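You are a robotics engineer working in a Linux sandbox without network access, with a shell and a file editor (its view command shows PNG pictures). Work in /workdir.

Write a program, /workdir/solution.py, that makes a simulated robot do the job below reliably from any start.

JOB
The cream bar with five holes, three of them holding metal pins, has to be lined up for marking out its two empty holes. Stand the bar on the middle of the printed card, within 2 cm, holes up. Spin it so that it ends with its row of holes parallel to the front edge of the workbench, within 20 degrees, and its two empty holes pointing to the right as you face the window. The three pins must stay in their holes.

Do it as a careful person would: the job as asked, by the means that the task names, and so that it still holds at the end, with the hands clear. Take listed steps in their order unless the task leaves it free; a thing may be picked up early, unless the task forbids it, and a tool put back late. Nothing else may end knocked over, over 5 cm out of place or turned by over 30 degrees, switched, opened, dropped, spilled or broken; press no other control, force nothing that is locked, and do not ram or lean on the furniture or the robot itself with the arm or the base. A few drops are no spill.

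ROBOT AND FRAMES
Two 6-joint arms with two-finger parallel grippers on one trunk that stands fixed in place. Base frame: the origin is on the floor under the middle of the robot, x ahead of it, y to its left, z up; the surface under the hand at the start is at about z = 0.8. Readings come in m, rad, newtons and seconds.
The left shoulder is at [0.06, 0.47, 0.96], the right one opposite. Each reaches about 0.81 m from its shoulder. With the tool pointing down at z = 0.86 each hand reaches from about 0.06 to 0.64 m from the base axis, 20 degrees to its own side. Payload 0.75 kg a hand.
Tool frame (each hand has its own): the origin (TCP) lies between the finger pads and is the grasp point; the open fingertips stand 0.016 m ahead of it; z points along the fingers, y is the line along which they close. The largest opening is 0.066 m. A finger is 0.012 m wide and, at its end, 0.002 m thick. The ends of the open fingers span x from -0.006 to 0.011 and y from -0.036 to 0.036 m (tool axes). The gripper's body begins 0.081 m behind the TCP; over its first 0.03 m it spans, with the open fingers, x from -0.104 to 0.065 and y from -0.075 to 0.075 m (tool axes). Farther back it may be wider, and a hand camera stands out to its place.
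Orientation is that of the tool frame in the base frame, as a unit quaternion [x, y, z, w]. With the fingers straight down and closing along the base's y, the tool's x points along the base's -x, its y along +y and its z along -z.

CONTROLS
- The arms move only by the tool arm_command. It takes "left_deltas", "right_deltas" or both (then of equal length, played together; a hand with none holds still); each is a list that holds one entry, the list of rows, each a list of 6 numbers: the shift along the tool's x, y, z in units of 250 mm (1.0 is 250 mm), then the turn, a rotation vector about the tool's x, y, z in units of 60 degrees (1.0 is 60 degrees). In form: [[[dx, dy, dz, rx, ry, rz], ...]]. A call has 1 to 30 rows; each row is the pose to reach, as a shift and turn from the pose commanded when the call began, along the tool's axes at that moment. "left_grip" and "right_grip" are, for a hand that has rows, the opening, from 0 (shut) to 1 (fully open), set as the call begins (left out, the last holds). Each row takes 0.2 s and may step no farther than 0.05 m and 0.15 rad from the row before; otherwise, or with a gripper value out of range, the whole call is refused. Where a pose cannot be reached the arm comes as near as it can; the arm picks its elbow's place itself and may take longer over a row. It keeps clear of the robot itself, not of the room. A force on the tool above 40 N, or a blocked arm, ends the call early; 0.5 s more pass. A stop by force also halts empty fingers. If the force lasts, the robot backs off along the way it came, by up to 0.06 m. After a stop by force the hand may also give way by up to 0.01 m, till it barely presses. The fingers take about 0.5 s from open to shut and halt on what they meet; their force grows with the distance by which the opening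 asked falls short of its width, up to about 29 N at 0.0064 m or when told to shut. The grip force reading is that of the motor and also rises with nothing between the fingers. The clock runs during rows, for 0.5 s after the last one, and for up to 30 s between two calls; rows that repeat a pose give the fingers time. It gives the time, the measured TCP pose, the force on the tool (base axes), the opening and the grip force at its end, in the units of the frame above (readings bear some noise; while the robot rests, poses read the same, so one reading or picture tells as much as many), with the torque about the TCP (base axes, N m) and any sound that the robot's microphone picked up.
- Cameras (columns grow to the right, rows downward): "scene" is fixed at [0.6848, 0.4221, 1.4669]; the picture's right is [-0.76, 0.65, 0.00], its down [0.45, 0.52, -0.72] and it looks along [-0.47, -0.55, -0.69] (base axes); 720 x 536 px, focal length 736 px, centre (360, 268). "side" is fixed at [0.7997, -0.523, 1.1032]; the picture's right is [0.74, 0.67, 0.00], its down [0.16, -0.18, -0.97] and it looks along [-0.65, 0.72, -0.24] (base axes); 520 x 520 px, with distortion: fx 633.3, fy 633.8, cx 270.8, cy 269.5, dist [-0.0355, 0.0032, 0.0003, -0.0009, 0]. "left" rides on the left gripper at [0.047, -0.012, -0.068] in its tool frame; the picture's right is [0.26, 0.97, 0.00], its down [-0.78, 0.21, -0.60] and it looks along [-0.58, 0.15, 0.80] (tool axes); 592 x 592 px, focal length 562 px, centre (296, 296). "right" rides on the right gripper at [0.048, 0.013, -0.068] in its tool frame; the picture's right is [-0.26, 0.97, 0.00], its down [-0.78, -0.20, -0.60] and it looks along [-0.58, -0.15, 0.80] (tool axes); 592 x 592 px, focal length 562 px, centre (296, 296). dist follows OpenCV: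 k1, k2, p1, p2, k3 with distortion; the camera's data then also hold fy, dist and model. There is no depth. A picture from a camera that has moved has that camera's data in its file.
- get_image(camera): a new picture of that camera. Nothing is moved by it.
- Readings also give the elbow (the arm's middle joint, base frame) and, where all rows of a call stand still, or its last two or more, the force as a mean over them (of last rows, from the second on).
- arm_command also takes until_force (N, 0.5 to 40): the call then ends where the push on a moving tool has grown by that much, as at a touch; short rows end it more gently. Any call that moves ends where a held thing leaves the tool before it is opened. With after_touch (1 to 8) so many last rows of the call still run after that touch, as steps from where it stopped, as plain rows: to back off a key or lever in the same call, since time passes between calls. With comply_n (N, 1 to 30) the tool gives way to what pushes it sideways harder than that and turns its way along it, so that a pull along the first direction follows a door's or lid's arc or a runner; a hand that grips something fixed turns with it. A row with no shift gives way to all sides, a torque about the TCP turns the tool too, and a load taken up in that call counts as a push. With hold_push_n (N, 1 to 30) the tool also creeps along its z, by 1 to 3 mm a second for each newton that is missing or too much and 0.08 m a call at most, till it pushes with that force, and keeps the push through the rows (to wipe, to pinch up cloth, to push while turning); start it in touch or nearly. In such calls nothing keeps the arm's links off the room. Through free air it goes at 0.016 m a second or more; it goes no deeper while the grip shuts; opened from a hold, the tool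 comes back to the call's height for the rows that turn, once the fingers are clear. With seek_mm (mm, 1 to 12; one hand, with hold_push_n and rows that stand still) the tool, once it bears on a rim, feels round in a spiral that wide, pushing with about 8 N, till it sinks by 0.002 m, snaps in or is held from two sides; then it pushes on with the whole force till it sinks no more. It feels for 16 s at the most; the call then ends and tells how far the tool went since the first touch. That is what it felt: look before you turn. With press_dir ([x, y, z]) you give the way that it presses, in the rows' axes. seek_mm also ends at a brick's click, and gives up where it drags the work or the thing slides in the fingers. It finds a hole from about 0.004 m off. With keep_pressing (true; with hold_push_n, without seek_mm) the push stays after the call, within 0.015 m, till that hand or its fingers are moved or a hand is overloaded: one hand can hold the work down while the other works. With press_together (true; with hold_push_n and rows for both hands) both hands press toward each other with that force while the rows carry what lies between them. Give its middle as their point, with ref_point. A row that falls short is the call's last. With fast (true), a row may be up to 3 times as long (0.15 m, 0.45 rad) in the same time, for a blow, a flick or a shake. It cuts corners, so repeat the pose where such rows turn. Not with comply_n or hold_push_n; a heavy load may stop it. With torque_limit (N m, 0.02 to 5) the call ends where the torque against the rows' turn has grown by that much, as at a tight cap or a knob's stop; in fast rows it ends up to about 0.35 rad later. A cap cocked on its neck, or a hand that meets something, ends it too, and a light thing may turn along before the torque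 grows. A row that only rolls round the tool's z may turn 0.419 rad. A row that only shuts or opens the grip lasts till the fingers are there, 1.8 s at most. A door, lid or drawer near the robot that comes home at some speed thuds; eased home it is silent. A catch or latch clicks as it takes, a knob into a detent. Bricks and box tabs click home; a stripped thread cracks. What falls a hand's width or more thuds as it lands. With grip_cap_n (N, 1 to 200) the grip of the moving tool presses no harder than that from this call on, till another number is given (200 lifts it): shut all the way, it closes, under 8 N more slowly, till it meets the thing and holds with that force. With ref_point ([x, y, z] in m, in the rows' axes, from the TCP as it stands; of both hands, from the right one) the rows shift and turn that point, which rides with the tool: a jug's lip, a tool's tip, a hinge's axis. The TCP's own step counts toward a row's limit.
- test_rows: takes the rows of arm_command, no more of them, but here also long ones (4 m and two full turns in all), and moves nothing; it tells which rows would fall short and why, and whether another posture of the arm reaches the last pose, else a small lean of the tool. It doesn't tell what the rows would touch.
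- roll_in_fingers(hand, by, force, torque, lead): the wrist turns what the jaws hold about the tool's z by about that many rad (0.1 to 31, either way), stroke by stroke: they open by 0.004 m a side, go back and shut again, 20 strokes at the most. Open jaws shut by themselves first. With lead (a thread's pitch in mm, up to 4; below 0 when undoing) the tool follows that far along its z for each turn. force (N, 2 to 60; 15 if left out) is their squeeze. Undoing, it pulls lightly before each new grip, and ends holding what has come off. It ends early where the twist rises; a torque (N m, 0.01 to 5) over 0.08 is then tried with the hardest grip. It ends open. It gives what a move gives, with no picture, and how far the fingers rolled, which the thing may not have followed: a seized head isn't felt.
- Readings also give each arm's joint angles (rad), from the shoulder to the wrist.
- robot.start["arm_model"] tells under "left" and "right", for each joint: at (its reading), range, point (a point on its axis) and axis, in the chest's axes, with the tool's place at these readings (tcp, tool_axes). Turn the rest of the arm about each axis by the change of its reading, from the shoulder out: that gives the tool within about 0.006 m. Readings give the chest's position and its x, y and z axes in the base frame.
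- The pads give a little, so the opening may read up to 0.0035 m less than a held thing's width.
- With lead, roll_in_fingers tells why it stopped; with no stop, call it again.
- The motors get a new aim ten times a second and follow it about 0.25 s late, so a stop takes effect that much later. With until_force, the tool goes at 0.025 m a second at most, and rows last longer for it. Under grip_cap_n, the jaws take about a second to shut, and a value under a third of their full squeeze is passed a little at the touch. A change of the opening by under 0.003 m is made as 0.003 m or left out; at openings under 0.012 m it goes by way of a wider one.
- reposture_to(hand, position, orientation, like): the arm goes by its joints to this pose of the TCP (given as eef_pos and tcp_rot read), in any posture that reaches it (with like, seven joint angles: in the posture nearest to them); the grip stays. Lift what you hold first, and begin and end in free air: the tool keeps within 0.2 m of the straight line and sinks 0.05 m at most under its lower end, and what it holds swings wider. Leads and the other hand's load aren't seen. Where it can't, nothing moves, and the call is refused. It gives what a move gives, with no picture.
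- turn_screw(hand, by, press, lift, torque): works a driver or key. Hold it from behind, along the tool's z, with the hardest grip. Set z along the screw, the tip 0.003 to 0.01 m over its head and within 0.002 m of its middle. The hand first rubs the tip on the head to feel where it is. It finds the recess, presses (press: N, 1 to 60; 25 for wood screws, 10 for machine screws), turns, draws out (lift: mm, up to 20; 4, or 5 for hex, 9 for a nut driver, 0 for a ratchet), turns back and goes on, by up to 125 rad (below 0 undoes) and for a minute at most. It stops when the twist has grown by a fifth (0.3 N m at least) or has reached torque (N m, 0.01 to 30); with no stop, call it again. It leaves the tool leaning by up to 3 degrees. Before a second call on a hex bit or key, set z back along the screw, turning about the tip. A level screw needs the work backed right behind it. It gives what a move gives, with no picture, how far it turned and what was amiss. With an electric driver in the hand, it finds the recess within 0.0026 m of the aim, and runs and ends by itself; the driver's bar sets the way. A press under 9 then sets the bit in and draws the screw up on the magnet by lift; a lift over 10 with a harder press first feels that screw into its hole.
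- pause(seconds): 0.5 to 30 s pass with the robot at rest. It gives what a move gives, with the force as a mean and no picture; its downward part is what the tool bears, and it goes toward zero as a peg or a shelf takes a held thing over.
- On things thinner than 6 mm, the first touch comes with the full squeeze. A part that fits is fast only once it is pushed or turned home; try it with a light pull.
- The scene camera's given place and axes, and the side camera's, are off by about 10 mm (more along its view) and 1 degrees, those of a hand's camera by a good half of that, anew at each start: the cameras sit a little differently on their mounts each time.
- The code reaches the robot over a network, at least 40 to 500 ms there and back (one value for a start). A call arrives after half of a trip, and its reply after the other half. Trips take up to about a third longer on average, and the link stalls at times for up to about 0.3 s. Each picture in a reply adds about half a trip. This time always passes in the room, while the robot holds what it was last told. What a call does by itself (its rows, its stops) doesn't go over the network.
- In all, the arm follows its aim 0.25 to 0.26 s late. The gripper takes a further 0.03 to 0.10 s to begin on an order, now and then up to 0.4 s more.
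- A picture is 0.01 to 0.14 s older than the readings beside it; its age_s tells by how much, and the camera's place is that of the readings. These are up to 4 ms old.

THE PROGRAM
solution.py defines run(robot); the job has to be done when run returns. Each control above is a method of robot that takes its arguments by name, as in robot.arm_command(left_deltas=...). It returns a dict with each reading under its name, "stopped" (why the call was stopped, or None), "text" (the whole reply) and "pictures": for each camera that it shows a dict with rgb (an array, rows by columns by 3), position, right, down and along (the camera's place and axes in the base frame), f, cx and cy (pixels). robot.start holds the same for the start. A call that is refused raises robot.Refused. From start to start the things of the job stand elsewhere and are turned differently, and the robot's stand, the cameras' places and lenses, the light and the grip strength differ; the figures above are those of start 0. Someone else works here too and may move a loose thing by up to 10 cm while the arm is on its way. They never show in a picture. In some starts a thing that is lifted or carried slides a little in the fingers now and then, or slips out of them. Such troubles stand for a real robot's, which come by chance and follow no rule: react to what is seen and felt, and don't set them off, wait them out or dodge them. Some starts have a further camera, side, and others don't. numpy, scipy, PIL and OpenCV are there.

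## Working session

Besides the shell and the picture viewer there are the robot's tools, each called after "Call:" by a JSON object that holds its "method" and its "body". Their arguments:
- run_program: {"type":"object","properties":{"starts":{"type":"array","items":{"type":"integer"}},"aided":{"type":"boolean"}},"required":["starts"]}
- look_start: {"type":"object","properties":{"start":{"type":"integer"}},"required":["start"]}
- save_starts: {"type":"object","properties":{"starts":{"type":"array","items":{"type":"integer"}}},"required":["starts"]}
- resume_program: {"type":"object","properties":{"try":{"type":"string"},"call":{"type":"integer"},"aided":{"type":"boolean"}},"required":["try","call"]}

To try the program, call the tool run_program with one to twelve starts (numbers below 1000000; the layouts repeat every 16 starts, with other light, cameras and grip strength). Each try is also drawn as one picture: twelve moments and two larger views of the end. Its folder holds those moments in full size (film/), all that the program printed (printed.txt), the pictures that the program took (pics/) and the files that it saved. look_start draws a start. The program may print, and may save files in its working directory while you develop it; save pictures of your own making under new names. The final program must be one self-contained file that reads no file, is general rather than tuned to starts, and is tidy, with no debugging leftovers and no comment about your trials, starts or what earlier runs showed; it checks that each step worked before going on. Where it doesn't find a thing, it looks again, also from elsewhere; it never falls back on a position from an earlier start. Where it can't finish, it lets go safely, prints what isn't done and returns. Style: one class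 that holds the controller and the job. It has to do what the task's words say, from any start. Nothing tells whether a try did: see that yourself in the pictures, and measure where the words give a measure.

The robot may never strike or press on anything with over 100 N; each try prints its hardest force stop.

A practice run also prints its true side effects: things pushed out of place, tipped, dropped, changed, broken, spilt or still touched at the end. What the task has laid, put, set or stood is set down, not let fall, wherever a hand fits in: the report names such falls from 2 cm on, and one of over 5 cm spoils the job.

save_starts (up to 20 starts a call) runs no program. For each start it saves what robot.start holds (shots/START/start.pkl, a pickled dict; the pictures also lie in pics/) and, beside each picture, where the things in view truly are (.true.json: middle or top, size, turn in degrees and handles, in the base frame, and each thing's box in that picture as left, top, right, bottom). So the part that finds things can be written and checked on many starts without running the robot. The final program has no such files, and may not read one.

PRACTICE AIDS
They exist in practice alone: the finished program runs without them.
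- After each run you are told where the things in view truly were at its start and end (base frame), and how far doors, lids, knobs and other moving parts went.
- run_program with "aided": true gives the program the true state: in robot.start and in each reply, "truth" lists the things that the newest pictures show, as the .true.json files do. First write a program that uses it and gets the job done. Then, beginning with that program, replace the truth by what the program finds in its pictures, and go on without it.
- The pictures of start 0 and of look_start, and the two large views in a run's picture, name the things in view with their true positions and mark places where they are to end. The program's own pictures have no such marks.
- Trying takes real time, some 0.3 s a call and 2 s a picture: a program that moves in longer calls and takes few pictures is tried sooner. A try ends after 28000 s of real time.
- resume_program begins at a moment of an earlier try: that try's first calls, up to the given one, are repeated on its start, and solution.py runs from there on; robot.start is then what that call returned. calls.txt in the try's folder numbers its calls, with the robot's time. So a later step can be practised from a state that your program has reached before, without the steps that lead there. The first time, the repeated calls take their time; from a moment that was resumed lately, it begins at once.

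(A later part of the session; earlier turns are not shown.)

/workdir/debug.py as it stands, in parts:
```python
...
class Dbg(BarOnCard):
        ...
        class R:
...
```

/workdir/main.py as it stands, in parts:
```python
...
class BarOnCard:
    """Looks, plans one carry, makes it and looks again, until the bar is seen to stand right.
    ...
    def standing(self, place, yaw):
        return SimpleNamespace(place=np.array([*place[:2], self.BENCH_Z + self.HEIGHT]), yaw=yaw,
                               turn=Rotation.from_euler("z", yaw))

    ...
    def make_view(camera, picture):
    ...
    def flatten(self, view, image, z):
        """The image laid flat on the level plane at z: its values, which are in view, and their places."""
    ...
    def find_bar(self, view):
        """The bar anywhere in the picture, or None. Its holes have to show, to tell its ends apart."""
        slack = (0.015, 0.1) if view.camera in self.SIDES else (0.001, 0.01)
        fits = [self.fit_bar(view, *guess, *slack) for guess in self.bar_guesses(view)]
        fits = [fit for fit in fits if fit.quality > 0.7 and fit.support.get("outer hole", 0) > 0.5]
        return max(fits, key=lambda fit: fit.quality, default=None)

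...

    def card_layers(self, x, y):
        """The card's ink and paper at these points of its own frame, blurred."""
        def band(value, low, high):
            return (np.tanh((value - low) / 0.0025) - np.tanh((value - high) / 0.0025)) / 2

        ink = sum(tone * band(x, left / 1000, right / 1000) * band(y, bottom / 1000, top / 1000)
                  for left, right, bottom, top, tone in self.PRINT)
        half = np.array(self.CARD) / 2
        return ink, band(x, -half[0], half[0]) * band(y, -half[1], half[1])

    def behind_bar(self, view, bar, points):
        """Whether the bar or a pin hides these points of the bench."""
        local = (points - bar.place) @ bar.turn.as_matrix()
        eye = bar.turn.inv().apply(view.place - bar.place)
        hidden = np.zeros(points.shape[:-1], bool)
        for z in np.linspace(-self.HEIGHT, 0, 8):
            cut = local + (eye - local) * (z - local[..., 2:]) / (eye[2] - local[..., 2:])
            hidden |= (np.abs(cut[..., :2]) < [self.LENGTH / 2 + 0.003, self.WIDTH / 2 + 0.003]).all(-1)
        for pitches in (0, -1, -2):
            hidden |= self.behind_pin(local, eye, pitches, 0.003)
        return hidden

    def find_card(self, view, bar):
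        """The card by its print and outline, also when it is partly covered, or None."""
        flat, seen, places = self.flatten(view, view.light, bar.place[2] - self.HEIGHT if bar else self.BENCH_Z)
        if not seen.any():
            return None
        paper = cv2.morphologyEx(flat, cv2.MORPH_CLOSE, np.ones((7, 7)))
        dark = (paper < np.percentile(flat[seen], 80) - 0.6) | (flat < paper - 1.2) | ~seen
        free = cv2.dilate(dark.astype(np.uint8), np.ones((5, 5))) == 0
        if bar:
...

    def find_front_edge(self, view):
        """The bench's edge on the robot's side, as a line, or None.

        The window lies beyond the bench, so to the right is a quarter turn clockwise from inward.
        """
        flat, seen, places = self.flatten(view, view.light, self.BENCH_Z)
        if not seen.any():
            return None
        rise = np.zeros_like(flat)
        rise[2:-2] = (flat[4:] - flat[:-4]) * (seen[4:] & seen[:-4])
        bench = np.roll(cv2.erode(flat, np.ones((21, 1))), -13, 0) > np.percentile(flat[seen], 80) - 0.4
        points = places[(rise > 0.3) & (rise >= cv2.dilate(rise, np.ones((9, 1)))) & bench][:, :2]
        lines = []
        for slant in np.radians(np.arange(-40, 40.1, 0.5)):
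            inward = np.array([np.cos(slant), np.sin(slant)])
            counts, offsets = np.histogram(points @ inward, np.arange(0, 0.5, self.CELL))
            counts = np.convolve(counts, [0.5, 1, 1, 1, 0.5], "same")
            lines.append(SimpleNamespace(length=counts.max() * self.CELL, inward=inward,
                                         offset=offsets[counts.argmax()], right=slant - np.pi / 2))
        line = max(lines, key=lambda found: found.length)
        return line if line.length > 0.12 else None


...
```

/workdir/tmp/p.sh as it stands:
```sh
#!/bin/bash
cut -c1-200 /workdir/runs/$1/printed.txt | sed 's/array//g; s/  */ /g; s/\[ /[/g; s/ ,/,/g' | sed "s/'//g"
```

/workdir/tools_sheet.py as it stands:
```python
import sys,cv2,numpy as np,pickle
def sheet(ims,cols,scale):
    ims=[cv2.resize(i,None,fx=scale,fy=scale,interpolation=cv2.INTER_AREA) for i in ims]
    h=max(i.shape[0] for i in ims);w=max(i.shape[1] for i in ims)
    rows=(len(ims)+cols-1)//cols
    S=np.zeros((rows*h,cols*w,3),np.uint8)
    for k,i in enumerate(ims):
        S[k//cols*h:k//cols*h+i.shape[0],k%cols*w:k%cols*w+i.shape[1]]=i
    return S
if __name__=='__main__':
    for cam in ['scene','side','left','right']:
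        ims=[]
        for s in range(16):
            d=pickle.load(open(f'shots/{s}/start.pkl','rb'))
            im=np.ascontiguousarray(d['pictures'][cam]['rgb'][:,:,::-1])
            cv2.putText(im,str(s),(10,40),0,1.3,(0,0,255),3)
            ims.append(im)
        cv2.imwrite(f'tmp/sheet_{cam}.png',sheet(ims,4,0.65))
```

View /workdir/tmp/a.png

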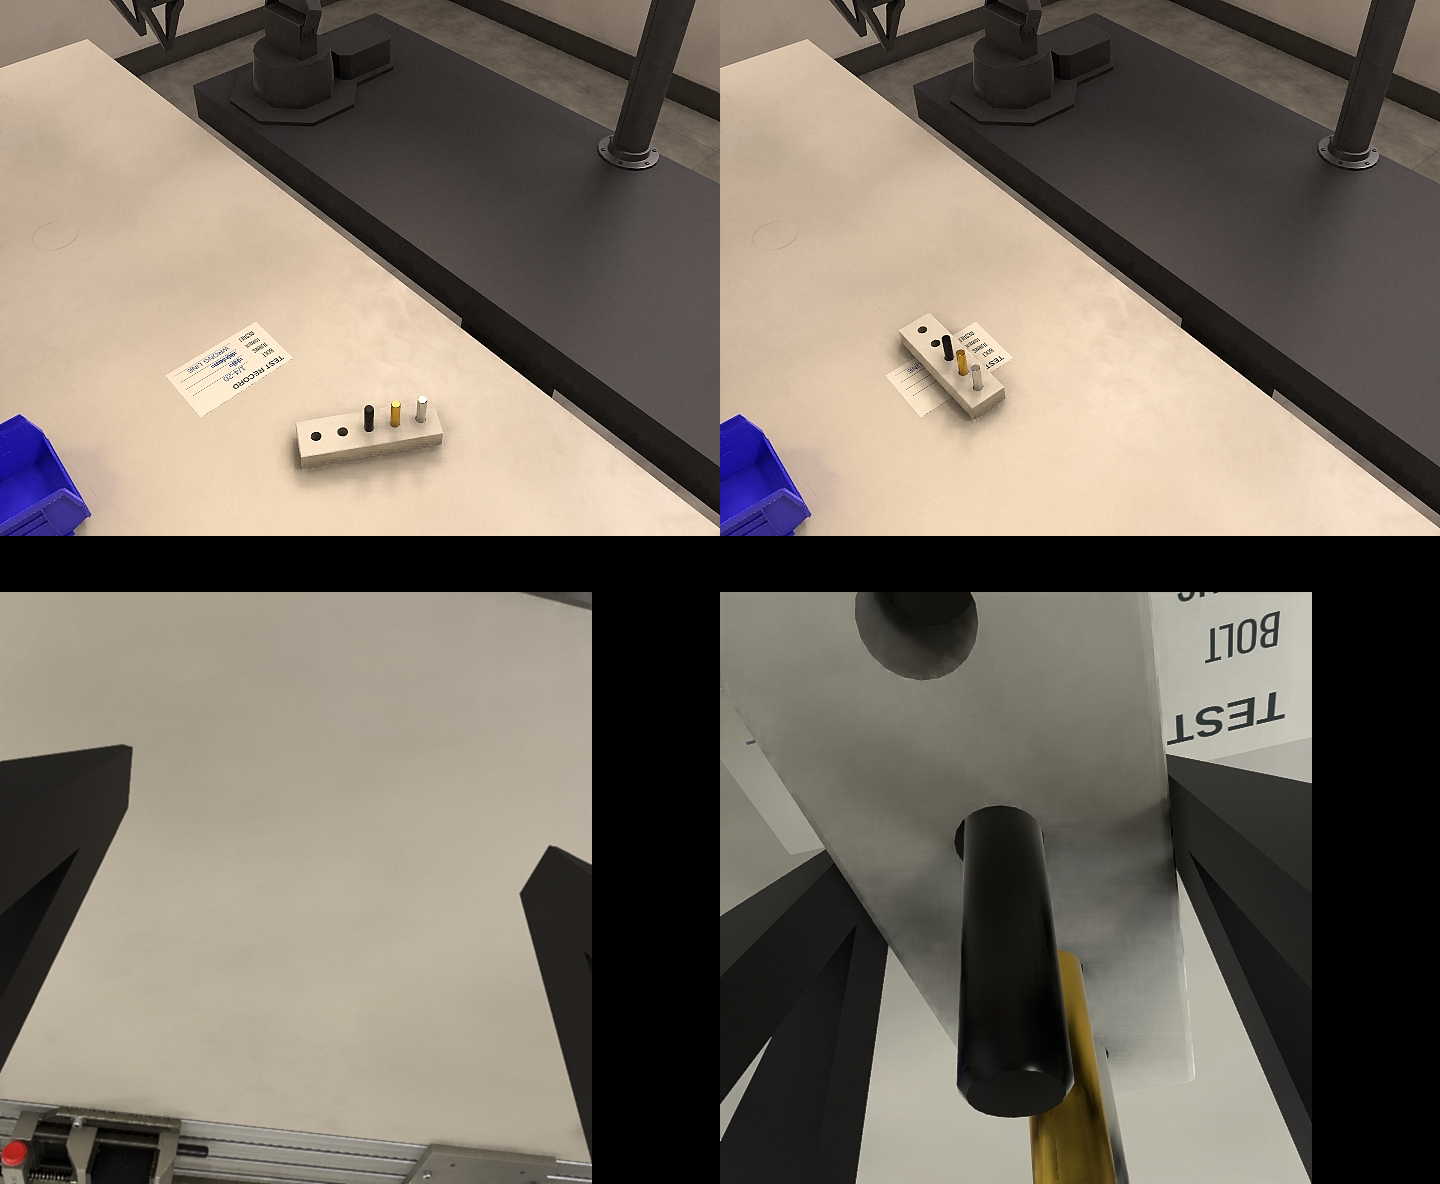

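```bash
cd /workdir; python - <<'E'
import re
s=open('main.py').read()
a=s.index('    def card_layers(self, x, y):'); b=s.index('    def behind_bar(')
s=s[:a]+'''    def card_pattern(self, yaw, half):
        """The card's blurred ink and its sheet, turned by yaw, on a square of cells about its middle."""
        dx, dy = np.meshgrid(*[np.arange(-half, half + 1) * self.CELL] * 2, indexing="ij")
        x, y = np.cos(yaw) * dx + np.sin(yaw) * dy, np.cos(yaw) * dy - np.sin(yaw) * dx

        def band(value, low, high):
            return (np.tanh((value - low) / 0.0025) - np.tanh((value - high) / 0.0025)) / 2

        ink = sum(tone * band(x, left / 1000, right / 1000) * band(y, bottom / 1000, top / 1000)
                  for left, right, bottom, top, tone in self.PRINT)
        sheet = (np.abs(x) < self.CARD[0] / 2) & (np.abs(y) < self.CARD[1] / 2)
        return ink.astype(np.float32), sheet.astype(np.float32)

'''+s[b:]
a=s.index('    def find_card(self, view, bar):'); b=s.index('    def find_front_edge(')
s=s[:a]+'''    def ink_marks(self, view, bar):
        """Thin dark strokes on the bench, where the bench is in plain view, and the places of both."""
        z = bar.place[2] - self.HEIGHT if bar else self.BENCH_Z
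        depth = (view.place[2] - z) / max(-view.axes[2, 2], 0.45)
        size = 2 * max(int(0.003 * view.focal[0] / depth), 2) + 1
        light = cv2.GaussianBlur(view.light, (0, 0), 0.6)
        paper = cv2.morphologyEx(light, cv2.MORPH_CLOSE, np.ones((size, size)))
        marks, seen, places = self.flatten(view, paper - light, z)
        paper = self.flatten(view, paper, z)[0]
        dark = ~seen | (paper < np.percentile(paper[seen], 80) - 0.6) if seen.any() else ~seen
        free = cv2.dilate(dark.astype(np.uint8), np.ones((5, 5))) == 0
        if bar:
            free &= ~self.behind_bar(view, bar, places)
        grain = np.median(marks[free]) if free.any() else 0
        free = free.astype(np.float32)
        marks = cv2.GaussianBlur(np.minimum(marks - grain, 0.6) * free, (0, 0), 0.9)
        return marks / (cv2.GaussianBlur(free, (0, 0), 0.9) + 1e-4) * free, free, places

    def find_card(self, view, bar):
        """The card by its print, also when it is partly covered, or None."""
        marks, free, places = self.ink_marks(view, bar)
        on_bench = places[..., :2] @ self.edge.inward > self.edge.offset + 0.015
        half, found = 38, []
        marks, free = np.pad(marks, half), np.pad(free, half)
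        for yaw in np.radians(np.arange(0, 360, 3)):
            ink, sheet = self.card_pattern(yaw, half)
            match, expected, shown = (cv2.matchTemplate(image, pattern, cv2.TM_CCORR) for image, pattern in
                                      ((marks, ink), (free, ink ** 2), (marks ** 2, sheet)))
            contrast = np.clip(match / (expected + 1e-3), 0.3, 1.5)
            explained = contrast * (2 * match - contrast * expected)
            score = (explained - 0.5 * (shown - explained)) * on_bench
            cell = np.unravel_index(score.argmax(), score.shape)
            found.append(SimpleNamespace(place=places[cell], yaw=yaw, score=score[cell], contrast=contrast[cell],
                                         quality=explained[cell] / (shown[cell] + 1e-3),
                                         visible=expected[cell] / (ink ** 2).sum()))
        card = max(found, key=lambda fit: fit.score)
        return card

'''+s[b:]
open('main.py','w').write(s)
E
cat > tmp/tc2.py <<'E'
import json,pickle,numpy as np,cv2,sys,time
sys.path.insert(0,'.')
from tools_sheet import sheet
from main import *
np.set_printoptions(precision=2,suppress=True,linewidth=150)
cam=sys.argv[1];mode=sys.argv[3];R=[]
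for s in range(int(sys.argv[2])):
    d=pickle.load(open(f'shots/{s}/start.pkl','rb'))
    TB,T=json.load(open(f'shots/{s}/pics/000_scene.true.json'))['things'][:2]
    V=BarOnCard(SimpleNamespace(start=d))
    V.edge=V.find_front_edge(V.make_view('scene',d['pictures']['scene']))
    if cam not in d['pictures']: continue
    v=V.make_view(cam,d['pictures'][cam])
    b=V.find_bar(v) if cam!='right' else None
    t=time.time();c=V.find_card(v,b);t=time.time()-t
    e=(c.place-T['centre'])[:2]*1000;ey=(np.degrees(c.yaw)-T['yaw']+180)%360-180
    if b is not None:e-=(b.place-TB['centre'])[:2]*1000
    row=[np.linalg.norm(e),ey,c.score,c.quality,c.contrast,c.visible,T['centre'][0]-TB['centre'][0]+.19]
    if mode!='0':
        im=V.ink_marks
        def f(view,bar):
            m,fr,p=im(view,bar)
            k=~V.behind_bar(view,V.standing(c.place,-np.pi/2),p) if mode=='1' else np.linalg.norm((p-c.place)[...,:2],axis=-1)>0.08
            return m*k,fr*k,p
        V.ink_marks=f
        c2=V.find_card(v,b)
        row+=[np.linalg.norm(c2.place-c.place)*1000,(np.degrees(c2.yaw-c.yaw)+180)%360-180,c2.score,c2.quality,c2.contrast,c2.visible]
    R.append(row)
    if s<16:print(s,np.array(row),'%.1f'%t)
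print(np.percentile(R,[0,10,50,90,100],axis=0))
E
export OMP_NUM_THREADS=1; (python tmp/tc2.py scene 32 1 > tmp/o1 2>&1 &  python tmp/tc2.py scene 32 2 > tmp/o2 2>&1; wait); cat tmp/o1 tmp/o2
```

```text
0 [ 2.41  0.   45.83  0.92  1.07  1.    0.25  0.    0.   16.76  0.93  1.18  0.3 ] 2.6
1 [ 3.89  1.   19.42  0.92  0.7   1.    0.18  2.   -3.    2.04  0.9   0.66  0.12] 2.6
2 [10.59 -1.   15.21  0.9   0.62  1.    0.1   0.    0.    1.94  0.91  0.59  0.14] 2.6
3 [ 1.03  0.   10.48  0.89  0.52  1.    0.21  0.    0.    4.92  0.96  0.62  0.31] 1.6
4 [ 3.6   1.   41.75  0.92  1.02  1.    0.09  0.    0.   15.97  0.94  1.07  0.34] 1.5
5 [ 9.96  0.   32.31  0.89  0.91  1.    0.07  4.47  0.    8.61  0.87  0.89  0.28] 1.5
6 [ 4.59  0.   11.8   0.88  0.55  1.    0.12  2.    0.    2.73  0.93  0.47  0.31] 1.5
7 [ 2.98 -1.   16.82  0.92  0.65  1.    0.15  2.    3.    1.13  0.88  0.65  0.07] 1.5
8 [ 0.43 -2.   44.46  0.92  1.05  1.    0.09  0.    0.   18.57  0.95  1.19  0.32] 1.6
9 [ 7.83 -3.    8.65  0.9   0.47  1.    0.05  0.    0.    3.93  0.91  0.52  0.36] 1.9
10 [ 0.27  0.   16.38  0.94  0.64  1.    0.1   0.    0.    2.17  0.93  0.69  0.11] 1.4
11 [ 3.59 -2.   24.85  0.94  0.78  1.    0.09  2.83  3.    2.17  0.94  0.84  0.08] 1.5
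12 [ 3.55  1.   30.61  0.94  0.87  1.    0.1   0.    0.    5.34  0.95  0.94  0.15] 1.5
13 [ 7.87 -1.   39.49  0.94  0.99  1.    0.1   2.    0.    2.61  0.94  0.83  0.09] 2.6
14 [ 2.51  1.   13.81  0.93  0.58  1.    0.09  0.    0.    2.28  0.94  0.57  0.17] 2.6
15 [2.75 1.   8.46 0.89 0.46 1.   0.08 0.   0.   0.8  0.9  0.44 0.11] 1.5
[[ 0.27 -3.    4.51  0.85  0.34  1.    0.05  0.   -3.    0.43  0.86  0.36  0.03]
 [ 1.1  -1.9   7.52  0.88  0.43  1.    0.07  0.    0.    0.85  0.87  0.44  0.08]
 [ 2.89  0.   15.79  0.92  0.63  1.    0.1   0.    0.    2.56  0.93  0.64  0.16]
 [ 8.54  1.   41.52  0.94  1.02  1.    0.2   2.    0.    8.76  0.96  1.05  0.34]
 [10.59  1.   49.04  0.95  1.1   1.    0.25  4.47  3.   18.57  0.98  1.19  0.39]]
0 [   2.41    0.     45.83    0.92    1.07    1.      0.25  550.53 -123.      0.      0.46    0.31    0.  ] 1.7
1 [   3.89    1.     19.42    0.92    0.7     1.      0.18  450.92 -120.      0.      0.5     0.3     0.  ] 2.7
2 [10.59 -1.   15.21  0.9   0.62  1.    0.1  25.06 42.    0.    0.13  0.3   0.  ] 2.9
3 [  1.03   0.    10.48   0.89   0.52   1.     0.21 423.79  90.     0.     0.06   0.3    0.  ] 2.7
4 [  3.6    1.    41.75   0.92   1.02   1.     0.09 499.81 105.     0.     0.37   0.67   0.  ] 2.8
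5 [   9.96    0.     32.31    0.89    0.91    1.      0.07   45.61 -180.      0.01    0.41    0.34    0.  ] 2.5
6 [   4.59    0.     11.8     0.88    0.55    1.      0.12  214.45 -117.      0.29    0.81    0.36    0.06] 1.5
7 [   2.98   -1.     16.82    0.92    0.65    1.      0.15  547.18 -135.      0.01    0.67    0.59    0.  ] 2.0
8 [  0.43  -2.    44.46   0.92   1.05   1.     0.09 236.68  66.     0.01   0.53   0.3    0.  ] 1.6
9 [   7.83   -3.      8.65    0.9     0.47    1.      0.05  378.47 -147.      0.      0.17    0.3     0.  ] 1.5
10 [  0.27   0.    16.38   0.94   0.64   1.     0.1  189.87 105.     0.     0.18   0.3    0.  ] 2.2
11 [   3.59   -2.     24.85    0.94    0.78    1.      0.09  324.62 -126.      0.01    0.49    0.3     0.  ] 1.8
12 [  3.55   1.    30.61   0.94   0.87   1.     0.1  400.46 -66.     0.01   0.82   0.52   0.  ] 1.9
13 [  7.87  -1.    39.49   0.94   0.99   1.     0.1   18.44 -69.     0.     0.13   0.3    0.  ] 1.9
14 [   2.51    1.     13.81    0.93    0.58    1.      0.09   19.8  -108.      0.      0.25    0.3     0.  ] 2.5
15 [   2.75    1.      8.46    0.89    0.46    1.      0.08  481.51 -177.      0.01    0.54    0.52    0.  ] 1.5
[[   0.27   -3.      4.51    0.85    0.34    1.      0.05   18.44 -180.      0.      0.06    0.3     0.  ]
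 [   1.1    -1.9     7.52    0.88    0.43    1.      0.07   27.11 -135.      0.      0.13    0.3     0.  ]
 [   2.89    0.     15.79    0.92    0.63    1.      0.1   327.07  -52.5     0.      0.47    0.3     0.  ]
 [   8.54    1.     41.52    0.94    1.02    1.      0.2   550.19  135.6     0.02    0.68    0.52    0.02]
 [  10.59    1.     49.04    0.95    1.1     1.      0.25  599.11  177.      0.29    0.82    0.69    0.06]]
```

```bash
cd /workdir; cat > tmp/v.py <<'E'
import json,pickle,numpy as np,cv2,sys,time
sys.path.insert(0,'.')
from tools_sheet import sheet
from main import *
ims=[]
for s in map(int,sys.argv[2:]):
    d=pickle.load(open(f'shots/{s}/start.pkl','rb'))
    V=BarOnCard(SimpleNamespace(start=d));cam=sys.argv[1]
    v=V.make_view(cam,d['pictures'][cam]);b=V.find_bar(v)
    m,f,p=V.ink_marks(v,b)
    ims.append(d['pictures'][cam]['rgb'][:,:,::-1].copy())
    g=cv2.cvtColor(np.clip(m*600+30,0,255).astype('u1'),cv2.COLOR_GRAY2BGR);g[f==0]=(80,0,0)
    ims.append(cv2.resize(g,None,fx=1.44,fy=1.44))
cv2.imwrite('tmp/a.png',sheet(ims,2,1))
E
python tmp/v.py scene 6 9 15
```

```text
(no output)
```

View /workdir/tmp/a.png

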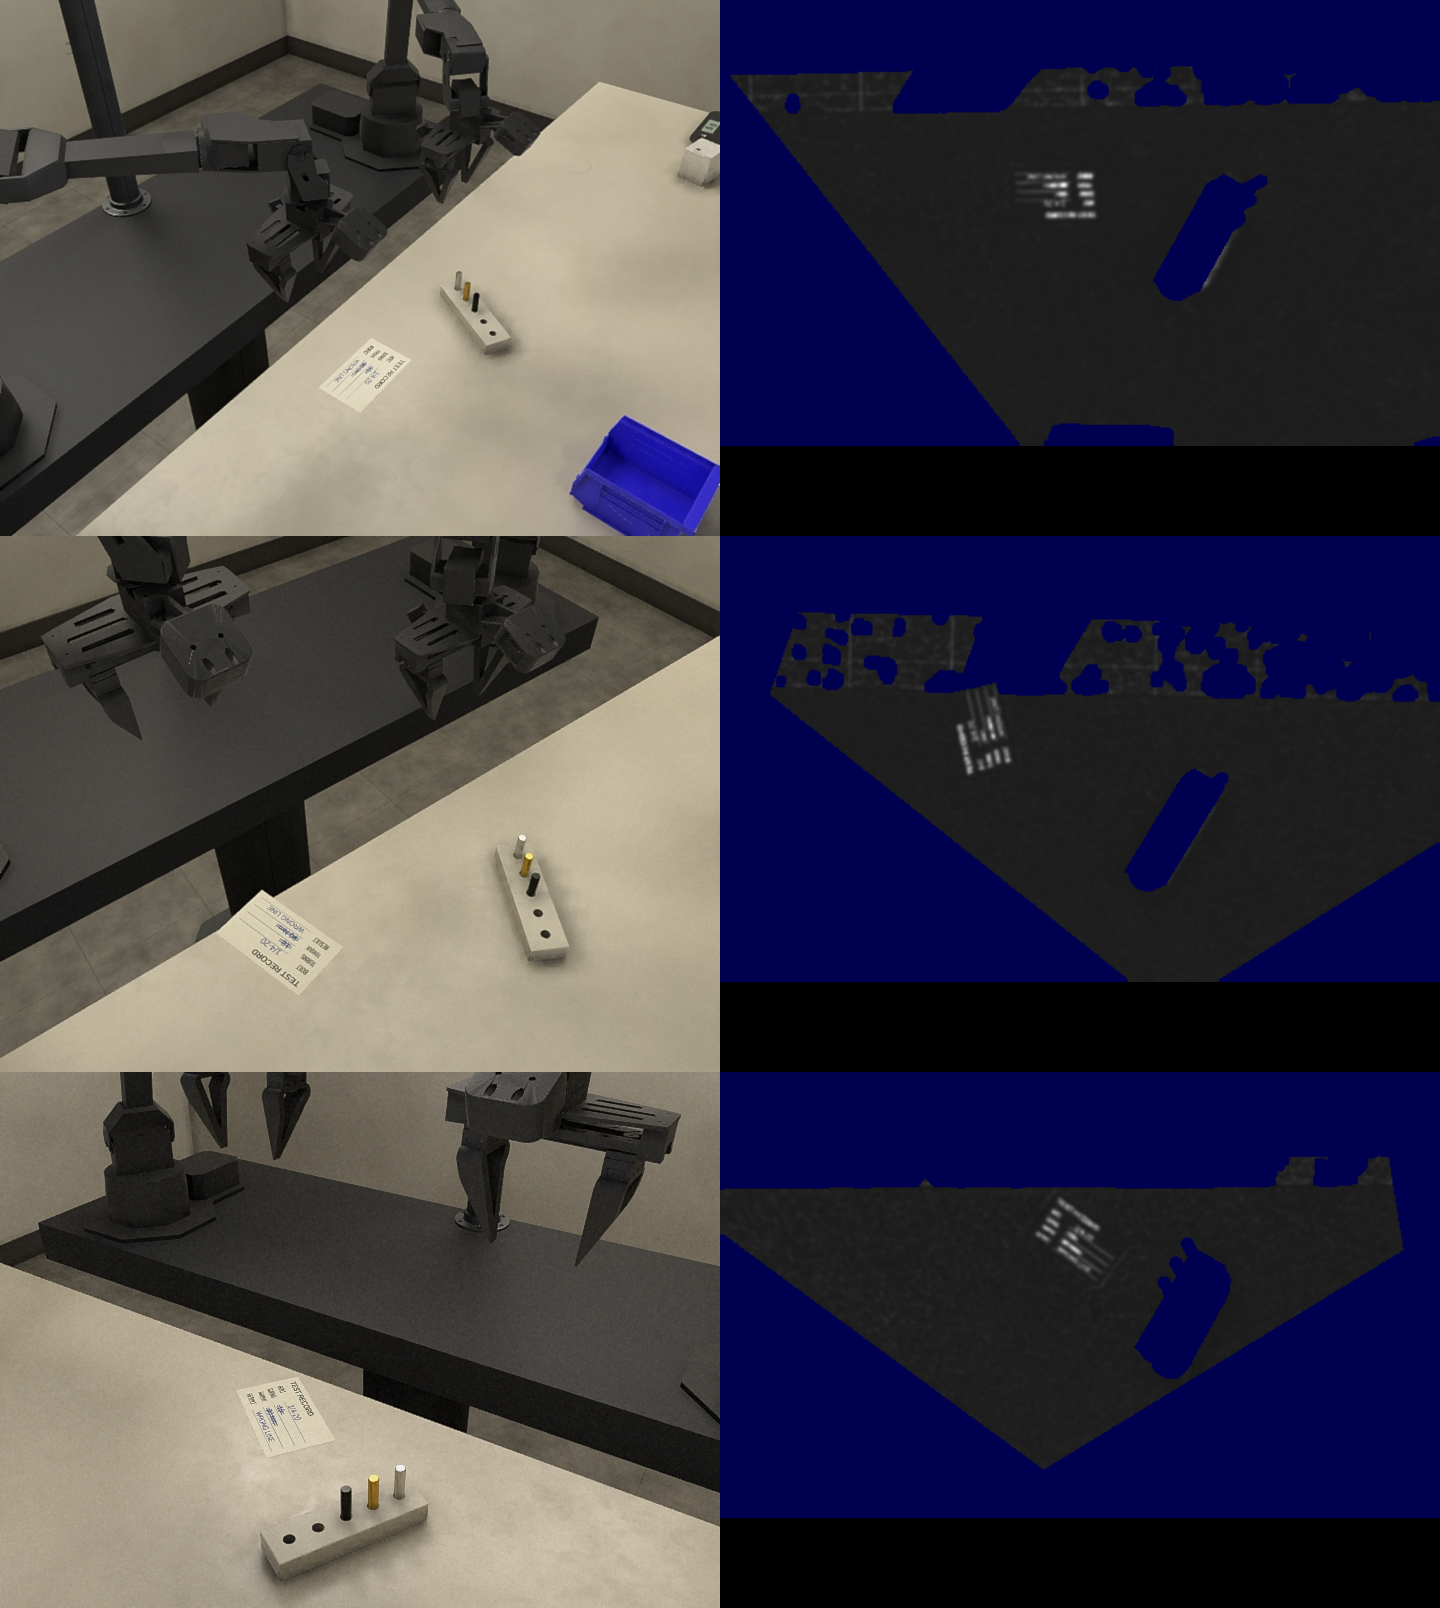

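```bash
cd /workdir; tmp/p.sh 010_start0 | head -120
```

```text
 2.2 park l d[-28.2 316.8 1.2] -> [301.9 450.2 1028.9] gap 66.1 Fz 2.0 bar [0.4, 0.1, 0.811] y-30.0 t0 
 4.9 park r d[22.9 -366. -37.7] -> [301.3 -450. 1028.1] gap 66.1 Fz 5.5 bar [0.4, 0.1, 0.811] y-30.0 t0 
 look 0 scene bar [0.4, 0.1, 0.811] y-30.0 t0
 find (([393., 99.6, 821.4]), ([0.1, 0., -29.7]), 0.96, {bla: 1.0, bra: 1.0, inn: 1.0, out: 1.0, rim: 0.81})
 card (([449.6, -77.2, 799.4]), 360.1, 0.85)
PLAN left 0 0 [360. 0. 822.] -90
 mount [45.3 -18.6 -60.2]
 10.3 pick l d[35.7 -319.9 -102.1] -> [336.4 132.8 928.5] gap 66.1 Fz -3.3 bar [0.4, 0.1, 0.811] y-30.0 t0 
 look 1 left bar [0.4, 0.1, 0.811] y-30.0 t0
 find (([398.7, 104.7, 820. ]), ([-1.4, -0.2, -26.5]), 1.0, {bla: 1.0, bra: 1.0, inn: 1.0, out: 1.0, rim: 1.0})
 12.6 pick l d[55.6 -25.6 -75.1] -> [388.6 107. 853.6] gap 66.1 Fz 1.4 bar [0.4, 0.1, 0.811] y-30.0 t0 
 look 2 left bar [0.4, 0.1, 0.811] y-30.0 t0
 follow (([399.3, 102.7, 821.3]), ([-0.1, 0., -29.8]), 0.96, {bla: 1.0, bra: 1.0, inn: 1.0, out: 1.0, rim: 0.82})
 innovation [1.6 -0.2 1.4] [-0.1 0. -0.1]
 14.4 pick l d[4.7 -0.8 -32.8] -> [398. 103.3 825. ] gap 66.1 Fz 5.2 bar [0.4, 0.1, 0.811] y-30.0 t0 
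 15.2 pick l d[-4.7 2.9 -4.2] -> [393.6 107.3 818.1] gap 66.1 Fz 2.8 bar [0.4, 0.1, 0.811] y-30.0 t0 
 look 3 left bar [0.4, 0.1, 0.811] y-30.0 t0
 follow (([400.4, 102.3, 821.6]), ([0.1, 0.3, -29.4]), 0.98, {bla: 1.0, bra: 1.0, inn: 1.0, out: 1.0, rim: 0.89})
 innovation [1.2 0.1 0.3] [0.1 0.3 0.3]
 16.3 pick l d[0.7 -1.6 3.1] -> [391.5 108.4 818. ] gap 66.1 Fz 0.2 bar [0.4, 0.1, 0.811] y-30.0 t0 
 17.2 pick l d[2.8 -2.7 3.2] -> [394.5 104.9 823. ] gap 66.1 Fz 0.9 bar [0.4, 0.1, 0.811] y-30.0 t0 
 look 4 left bar [0.4, 0.1, 0.811] y-30.0 t0
 follow (([400.2, 102.2, 821.4]), ([-0.1, -0., -29.9]), 0.97, {bla: 1.0, bra: 1.0, inn: 1.0, out: 1.0, rim: 0.88})
 innovation [-0.1 -0.1 -0.3] [-0.1 -0. -0.2]
 18.9 pick l d[0 0 0] -> [394.6 104.7 823. ] gap 43.3 Fz 4.3 bar [0.4, 0.099, 0.811] y-30.0 t0 
 20.2 carry l d[0. 0. 18.] -> [391.7 107.9 825.6] gap 43.3 Fz -6.8 bar [0.397, 0.103, 0.813] y-30.0 t2 
 21.2 carry l d[0. 0. 15.4] -> [390.3 109.5 830. ] gap 43.3 Fz -11.4 bar [0.395, 0.105, 0.818] y-30.0 t3 
 22.3 carry l d[0. 0. 11.] -> [390.1 109.4 840.8] gap 43.3 Fz -11.7 bar [0.395, 0.105, 0.828] y-30.0 t3 
 23.6 carry l d[-5.7 -25.2 -2.8] -> [387.1 82.6 854.6] gap 43.3 Fz -3.6 bar [0.392, 0.076, 0.843] y-44.0 t1 
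 24.8 carry l d[-8.4 -23.5 -16.6] -> [378.7 56.9 844.7] gap 43.3 Fz -2.1 bar [0.382, 0.049, 0.833] y-60.0 t1 
 26.0 carry l d[-5.7 -23. -6.7] -> [374.1 33.7 837.5] gap 43.3 Fz -2.4 bar [0.375, 0.025, 0.826] y-75.0 t1 
 27.2 carry l d[-6.8 -24.9 0.5] -> [367.6 9.9 837.9] gap 43.3 Fz -1.9 bar [0.367, 0.001, 0.826] y-90.0 t1 
 look 5 left bar [0.367, 0.001, 0.826] y-90.0 t1
 follow (([367.3, 4.2, 836.6]), ([-0.9, 0.3, -90.4]), 0.98, {bla: 1.0, bra: 1.0, inn: 1.0, out: 1.0, rim: 0.91})
 innovation [-0.4 -0.2 0.4] [-0.4 -0.1 -0.1]
 28.7 set_down l d[-0. -0. -20.] -> [369.2 7.1 823.2] gap 43.3 Fz 7.2 bar [0.369, -0.002, 0.811] y-90.0 t1 
 29.8 set_down l d[-0. -0. -7.] -> [369.6 6.6 823.2] gap 43.3 Fz 15.4 bar [0.369, -0.003, 0.811] y-91.0 t1 
 30.8 set_down l d[-0. -0. -7.] -> [370.9 4.5 822.8] gap 43.3 Fz 17.3 bar [0.37, -0.005, 0.811] y-91.0 t1 
 31.9 set_down l d[0. 0. 18.] -> [368.4 7. 823.2] gap 43.3 Fz -0.6 bar [0.368, -0.002, 0.811] y-90.0 t0 
 32.9 let_go l d[0 0 0] -> [368. 7.1 823.1] gap 65.4 Fz 0.9 bar [0.368, -0.002, 0.811] y-90.0 t0 
 34.7 let_go l d[0. 0. 86.9] -> [366.6 8.5 888.2] gap 65.4 Fz -7.7 bar [0.368, -0.002, 0.811] y-90.0 t0 
 36.1 let_go l d[0. 0. 101.8] -> [364.3 11.3 1012.9] gap 65.4 Fz -5.0 bar [0.368, -0.002, 0.811] y-90.0 t0 
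 39.5 park l d[-64.3 438.7 17.1] -> [302.5 446.8 1026.7] gap 65.4 Fz 3.5 bar [0.368, -0.002, 0.811] y-90.0 t0 
 look 6 scene bar [0.368, -0.002, 0.811] y-90.0 t0
 find (([362., -1., 821.5]), ([0.1, 0.7, -90.8]), 0.98, {bla: 1.0, bra: 0.92, inn: 1.0, out: 1.0, rim: 0.96})
 card (([450.1, -77.2, 799.5]), 360.2, 0.78)
PLAN right 3.1 8 [450.1 -77.2 822. ] -90
 mount [47.4 12.3 -64.4]
 46.2 pick r d[61.4 391.5 -109.2] -> [360.3 -63.6 919.9] gap 66.1 Fz -3.3 bar [0.368, -0.002, 0.811] y-90.0 t0 
 look 7 right bar [0.368, -0.002, 0.811] y-90.0 t0
 find (([371., -4.7, 816.5]), ([0.8, -2.1, -90.7]), 0.99, {bla: 1.0, bra: 1.0, inn: 1.0, out: 1.0, rim: 0.96})
 48.6 pick r d[9.5 75.6 -66.7] -> [370.5 13.6 852.6] gap 66.1 Fz -1.0 bar [0.368, -0.002, 0.811] y-90.0 t0 
 look 8 right bar [0.368, -0.002, 0.811] y-90.0 t0
 follow (([367.6, -0.8, 819.2]), ([0.3, 0.1, -90.9]), 0.98, {bla: 1.0, bra: 1.0, rim: 0.93})
 innovation [-0.1 -2.1 0.6] [0.3 0.1 -0.1]
 50.3 pick r d[-2.9 -1.5 -32.7] -> [368.8 15.5 825. ] gap 66.1 Fz 5.0 bar [0.368, -0.002, 0.811] y-90.0 t0 
 51.1 pick r d[-1.2 -3.4 -5.1] -> [366.4 11.9 816.3] gap 66.1 Fz 3.9 bar [0.368, -0.002, 0.811] y-90.0 t0 
 look 9 right bar [0.368, -0.002, 0.811] y-90.0 t0
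 follow (([367.2, 0.1, 819.5]), ([-0.1, -0.4, -90.8]), 0.99, {bla: 1.0, bra: 1.0, inn: 1.0, rim: 0.96})
 innovation [-1. -0.3 0.2] [-0.1 -0.4 -0. ]
 52.3 pick r d[1. 1.2 3.7] -> [365.8 11. 818.1] gap 66.1 Fz 0.4 bar [0.368, -0.002, 0.811] y-90.0 t0 
 look 10 right bar [0.368, -0.002, 0.811] y-90.0 t0
 follow (([367.2, 0.1, 819.3]), ([-0.1, -0.2, -90.8]), 0.98, {bla: 1.0, bra: 1.0, inn: 1.0, rim: 0.91})
 innovation [-0. -0. -0.] [-0.1 -0.2 -0. ]
 54.0 pick r d[0 0 0] -> [366.3 11.2 818.6] gap 43.7 Fz 0.6 bar [0.367, -0.002, 0.811] y-90.0 t0 
 55.3 carry r d[0. 0. 18.] -> [365.1 8.8 823.9] gap 43.7 Fz -6.0 bar [0.365, -0.005, 0.817] y-90.0 t1 
 56.3 carry r d[0. 0. 12.7] -> [363. 6.1 825.4] gap 43.7 Fz -8.1 bar [0.363, -0.007, 0.818] y-90.0 t2 
 57.4 carry r d[0. 0. 11.2] -> [362. 4.3 829.4] gap 43.7 Fz -11.4 bar [0.362, -0.009, 0.822] y-90.0 t3 
 58.2 carry r d[0. 0. 7.2] -> [362. 4.5 837. ] gap 43.7 Fz -11.1 bar [0.362, -0.009, 0.83] y-90.0 t3 
 59.4 carry r d[31.1 -23.1 -3.4] -> [392.9 -15. 838. ] gap 43.7 Fz -5.2 bar [0.393, -0.028, 0.83] y-90.0 t0 
 60.6 carry r d[31.3 -26.8 -4.4] -> [424.8 -40.4 837.8] gap 43.7 Fz -6.7 bar [0.425, -0.053, 0.83] y-90.0 t1 
 61.7 carry r d[30.5 -24.5 -4.2] -> [457.3 -62.3 849.8] gap 43.7 Fz -3.4 bar [0.458, -0.075, 0.842] y-90.0 t2 
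 look 11 right bar [0.458, -0.075, 0.842] y-90.0 t2
 follow (([456.9, -73.4, 850.1]), ([1.9, 0.8, -89.6]), 0.95, {bla: 1.0, bra: 1.0, inn: 1.0, rim: 0.79})
 innovation [-0. -0.4 -0.1] [1.1 -0.5 0.3]
 62.8 carry r d[-2. -2.6 -0. ] -> [455.8 -64.1 845.7] gap 43.7 Fz 0.3 bar [0.456, -0.077, 0.838] y-89.0 t2 
 64.0 set_down r d[-0. -0. -20.] -> [456.3 -64.2 835.2] gap 43.7 Fz 2.3 bar [0.457, -0.076, 0.827] y-90.0 t3 
 65.0 set_down r d[-0. -0. -7.] -> [456.9 -63.3 828. ] gap 43.7 Fz 2.8 bar [0.458, -0.076, 0.82] y-90.0 t3 
 66.1 set_down r d[-0. -0. -7.] -> [457. -63.6 822.4] gap 43.7 Fz 4.2 bar [0.458, -0.076, 0.814] y-90.0 t3 
 67.3 set_down r d[-0. -0. -7.] -> [457.2 -63.3 819.8] gap 43.7 Fz 10.6 bar [0.458, -0.076, 0.812] y-90.0 t1 
 68.3 set_down r d[-0. -0. -7.] -> [458.2 -61.8 819.5] gap 43.7 Fz 14.8 bar [0.459, -0.074, 0.812] y-89.0 t1 
 69.3 set_down r d[-0. -0. -7.] -> [459.2 -60.6 818.9] gap 43.7 Fz 19.1 bar [0.46, -0.073, 0.812] y-89.0 t1 
 70.4 set_down r d[0. 0. 18.] -> [456.5 -62.9 819.1] gap 43.7 Fz 0.5 bar [0.458, -0.075, 0.812] y-89.0 t1 
 71.4 let_go r d[0 0 0] -> [457.4 -63.8 819. ] gap 65.7 Fz 2.0 bar [0.458, -0.075, 0.811] y-89.0 t0 
 73.5 let_go r d[0. 0. 91.] -> [454. -65.7 884.8] gap 65.7 Fz -7.8 bar [0.458, -0.075, 0.811] y-89.0 t0 
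 74.7 let_go r d[0. 0. 105.2] -> [452.6 -66.9 1009.8] gap 65.7 Fz -8.9 bar [0.458, -0.075, 0.811] y-89.0 t0 
 78.2 park r d[-152.6 -383.1 20.2] -> [302.8 -446.5 1029. ] gap 65.7 Fz 4.1 bar [0.458, -0.075, 0.811] y-89.0 t0 
 look 12 scene bar [0.458, -0.075, 0.811] y-89.0 t0
 find (([450.4, -72.3, 821.6]), ([0.1, 0.4, -89.4]), 1.0, {bla: 1.0, bra: 1.0, inn: 1.0, out: 1.0, rim: 0.98})
 card (([174., -151.5, 799.6]), 269.9, 0.65)
PLAN right 3.1 8 [174. -151.5 822. ] -90
 85.0 pick r d[148.2 315.4 -110.5] -> [450.2 -139. 919.4] gap 65.7 Fz -3.4 bar [0.458, -0.075, 0.811] y-89.0 t0 
 look 13 right bar [0.458, -0.075, 0.811] y-89.0 t0
 find (([459.9, -78.9, 816.7]), ([2.2, -2.3, -89.7]), 1.0, {bla: 1.0, bra: 1.0, inn: 1.0, out: 1.0, rim: 1.0})
 87.5 pick r d[5.3 77.2 -66. ] -> [455.6 -62.7 852.8] gap 65.7 Fz -0.6 bar [0.458, -0.075, 0.811] y-89.0 t0 
 look 14 right bar [0.458, -0.075, 0.811] y-89.0 t0
 follow (([456.3, -74.1, 819.6]), ([0.1, 0.1, -89.5]), 0.94, {bla: 1.0, bra: 1.0, rim: 0.83})
 innovation [-0.7 0.6 0.8] [0.1 0.1 -0.1]
 89.2 pick r d[0.5 1.6 -32.6] -> [459.8 -57.7 825.2] gap 65.7 Fz 5.8 bar [0.458, -0.075, 0.811] y-89.0 t0 
 90.0 pick r d[-3.7 -3.4 -5. ] -> [454.7 -61.4 817.1] gap 65.7 Fz 3.8 bar [0.458, -0.075, 0.811] y-89.0 t0 
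 look 15 right bar [0.458, -0.075, 0.811] y-89.0 t0
 follow (([457.2, -73.4, 820.4]), ([0.1, -0.5, -89.2]), 0.97, {bla: 1.0, bra: 1.0, inn: 1.0, rim: 0.87})
 innovation [-0.6 0.9 0.7] [0.1 -0.5 0.2]
 91.1 pick r d[2.3 0.9 3.8] -> [454.8 -61.3 816.7] gap 65.7 Fz 1.7 bar [0.458, -0.075, 0.811] y-89.0 t0 
 92.1 pick r d[2.2 0.8 4.2] -> [456.8 -60.8 820.5] gap 65.7 Fz -1.2 bar [0.458, -0.075, 0.811] y-89.0 t0 
 look 16 right bar [0.458, -0.075, 0.811] y-89.0 t0
 follow (([456.9, -73.5, 819.7]), ([-0.1, -0.3, -89.6]), 0.97, {bla: 1.0, bra: 1.0, inn: 1.0, rim: 0.87})
 innovation [0.1 -0.2 -0.6] [-0.1 -0.3 -0.2]
 93.9 pick r d[0 0 0] -> [457.3 -61.2 821. ] gap 43.7 Fz 0.1 bar [0.458, -0.076, 0.811] y-89.0 t0 
 95.1 carry r d[0. 0. 18.] -> [454.1 -64.3 822.4] gap 43.7 Fz -7.1 bar [0.455, -0.079, 0.813] y-89.0 t2 
 96.5 carry r d[0. 0. 16.6] -> [452.5 -65.2 832.5] gap 43.3 Fz -4.7 bar [0.453, -0.081, 0.812] y-89.0 t0 
 97.3 carry r d[0. 0. 6.5] -> [452.2 -66.4 835.6] gap 43.3 Fz -8.9 bar [0.452, -0.082, 0.815] y-89.0 t1 
 98.3 carry r d[-33.9 -9.3 0.4] -> [421.3 -73.6 840.9] gap 43.3 Fz -7.3 bar [0.423, -0.089, 0.819] y-89.0 t2 
 99.5 carry r d[-37. -11.3 -4.9] -> [383.9 -82.9 836.9] gap 43.3 Fz -8.4 bar [0.385, -0.098, 0.815] y-90.0 t2 
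 100.5 carry r d[-33.5 -11.3 -0.9] -> [352. -94.7 838.2] gap 43.3 Fz -8.0 bar [0.353, -0.11, 0.817] y-90.0 t2 
 101.5 carry r d[-35.6 -8.7 -2.2] -> [316.9 -102.8 837.2] gap 43.3 Fz -7.0 bar [0.318, -0.118, 0.816] y-90.0 t2 
 102.6 carry r d[-34.4 -9.9 -1.2] -> [282.8 -113.1 836.7] gap 43.3 Fz -7.6 bar [0.283, -0.129, 0.815] y-90.0 t1 
 103.7 carry r d[-34.3 -8.8 -0.7] -> [250.1 -121.2 836.2] gap 43.3 Fz -7.1 bar [0.251, -0.137, 0.814] y-91.0 t2 
 104.7 carry r d[-35.5 -10. -0.2] -> [215.3 -130.3 837.2] gap 43.3 Fz -7.3 bar [0.216, -0.146, 0.815] y-91.0 t2 
 105.5 carry r d[-34.7 -10.1 -1.2] -> [202.1 -134.3 838.1] gap 43.3 Fz -6.8 bar [0.203, -0.15, 0.816] y-91.0 t2 
```

```bash
cd /workdir; tmp/p.sh 010_start0 | sed -n 120,145p; python -c "
import pickle,cv2,numpy as np,sys
sys.path.insert(0,'.')
from tools_sheet import sheet
L=pickle.load(open('runs/010_start0/log.pkl','rb'))
ims=[L[i]['pic']['rgb'][:,:,::-1].copy() for i in (16,17,5)]
cv2.imwrite('tmp/a.png',sheet(ims,3,.8))
"; cat runs/010_start0/calls.txt | sed -n 60,75p | cut -c1-200
```

```text
 105.5 carry r d[-34.7 -10.1 -1.2] -> [202.1 -134.3 838.1] gap 43.3 Fz -6.8 bar [0.203, -0.15, 0.816] y-91.0 t2 
 look 17 right bar [0.203, -0.15, 0.816] y-91.0 t2
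 follow (([201.8, -147.6, 825.5]), ([1.4, 1.4, -90. ]), 0.97, {bla: 1.0, bra: 1.0, rim: 0.91})
 innovation [1. -0.4 -11.2] [1. 1.3 0.1]
 106.7 carry r d[-21.5 -5.2 -0. ] -> [201.9 -134.5 838.2] gap 43.3 Fz -6.8 bar [0.203, -0.15, 0.816] y-91.0 t2 
 107.5 carry r d[-21.3 -5. -0. ] -> [201.8 -134.6 838.3] gap 43.3 Fz -6.6 bar [0.202, -0.15, 0.816] y-91.0 t2 
 108.3 carry r d[-21.2 -4.9 -0. ] -> [201.8 -134.7 838.3] gap 43.3 Fz -6.7 bar [0.202, -0.151, 0.817] y-91.0 t2 
 109.1 set_down r d[-0. -0. -20.] -> [201.8 -134.7 838.3] gap 43.3 Fz -6.3 bar [0.202, -0.151, 0.817] y-91.0 t2 
 110.2 set_down r d[-0. -0. -7.] -> [201.8 -134.5 838.3] gap 43.3 Fz -5.7 bar [0.203, -0.15, 0.816] y-91.0 t2 
 111.0 set_down r d[-0. -0. -7.] -> [201.8 -134.5 838.3] gap 43.3 Fz -5.6 bar [0.203, -0.15, 0.816] y-91.0 t2 
 112.0 set_down r d[0. 0. 18.] -> [198.1 -138.9 850.6] gap 43.3 Fz -12.0 bar [0.198, -0.155, 0.829] y-91.0 t2 
 113.1 let_go r d[0 0 0] -> [198.9 -137.5 853.7] gap 66.1 Fz -8.7 bar [0.198, -0.155, 0.805] y-90.0 t38 
 114.5 let_go r d[0. 0. 56.3] -> [198.6 -138.2 910.9] gap 66.1 Fz -8.2 bar [0.198, -0.155, 0.805] y-90.0 t38 
 115.5 let_go r d[0. 0. 79.1] -> [198.4 -138.5 989.1] gap 66.1 Fz -8.3 bar [0.198, -0.155, 0.805] y-90.0 t38 
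 119.0 park r d[101.6 -311.5 40.9] -> [297.7 -447.6 1030.4] gap 66.1 Fz -6.9 bar [0.198, -0.155, 0.805] y-90.0 t38 
 look 18 scene bar [0.198, -0.155, 0.805] y-90.0 t38
 find None
 card (([450.3, -76.9, 800. ]), 360.2, 0.84)
 look 19 side bar [0.198, -0.155, 0.805] y-90.0 t38
 find None
 card (([458.1, -85.9, 800. ]), -0.4, 0.88)
 127.3 lookouts r d[-57.7 367.6 49.6] -> [247.5 -81.9 1078.5] gap 66.1 Fz -10.2 bar [0.198, -0.155, 0.805] y-90.0 t38 
 look 20 right bar [0.198, -0.155, 0.805] y-90.0 t38
 find None
 card (([469.1, -85.9, 800. ]), 358.4, 0.86)
 131.7 park r d[52.5 -368.1 -48.5] -> [300.4 -449.2 1028.7] gap 66.1 Fz 5.5 bar [0.198, -0.155, 0.805] y-90.0 t38 
60 74.7 s arm_command
61 78.2 s arm_command
62 78.3 s get_image
63 85.0 s arm_command
64 85.2 s get_image
65 87.5 s arm_command
66 87.6 s get_image
67 89.2 s arm_command
68 90.0 s arm_command
69 90.1 s get_image
70 91.1 s arm_command
71 92.1 s arm_command
72 92.2 s get_image
73 93.9 s arm_command
74 95.1 s arm_command
75 96.5 s arm_command
```

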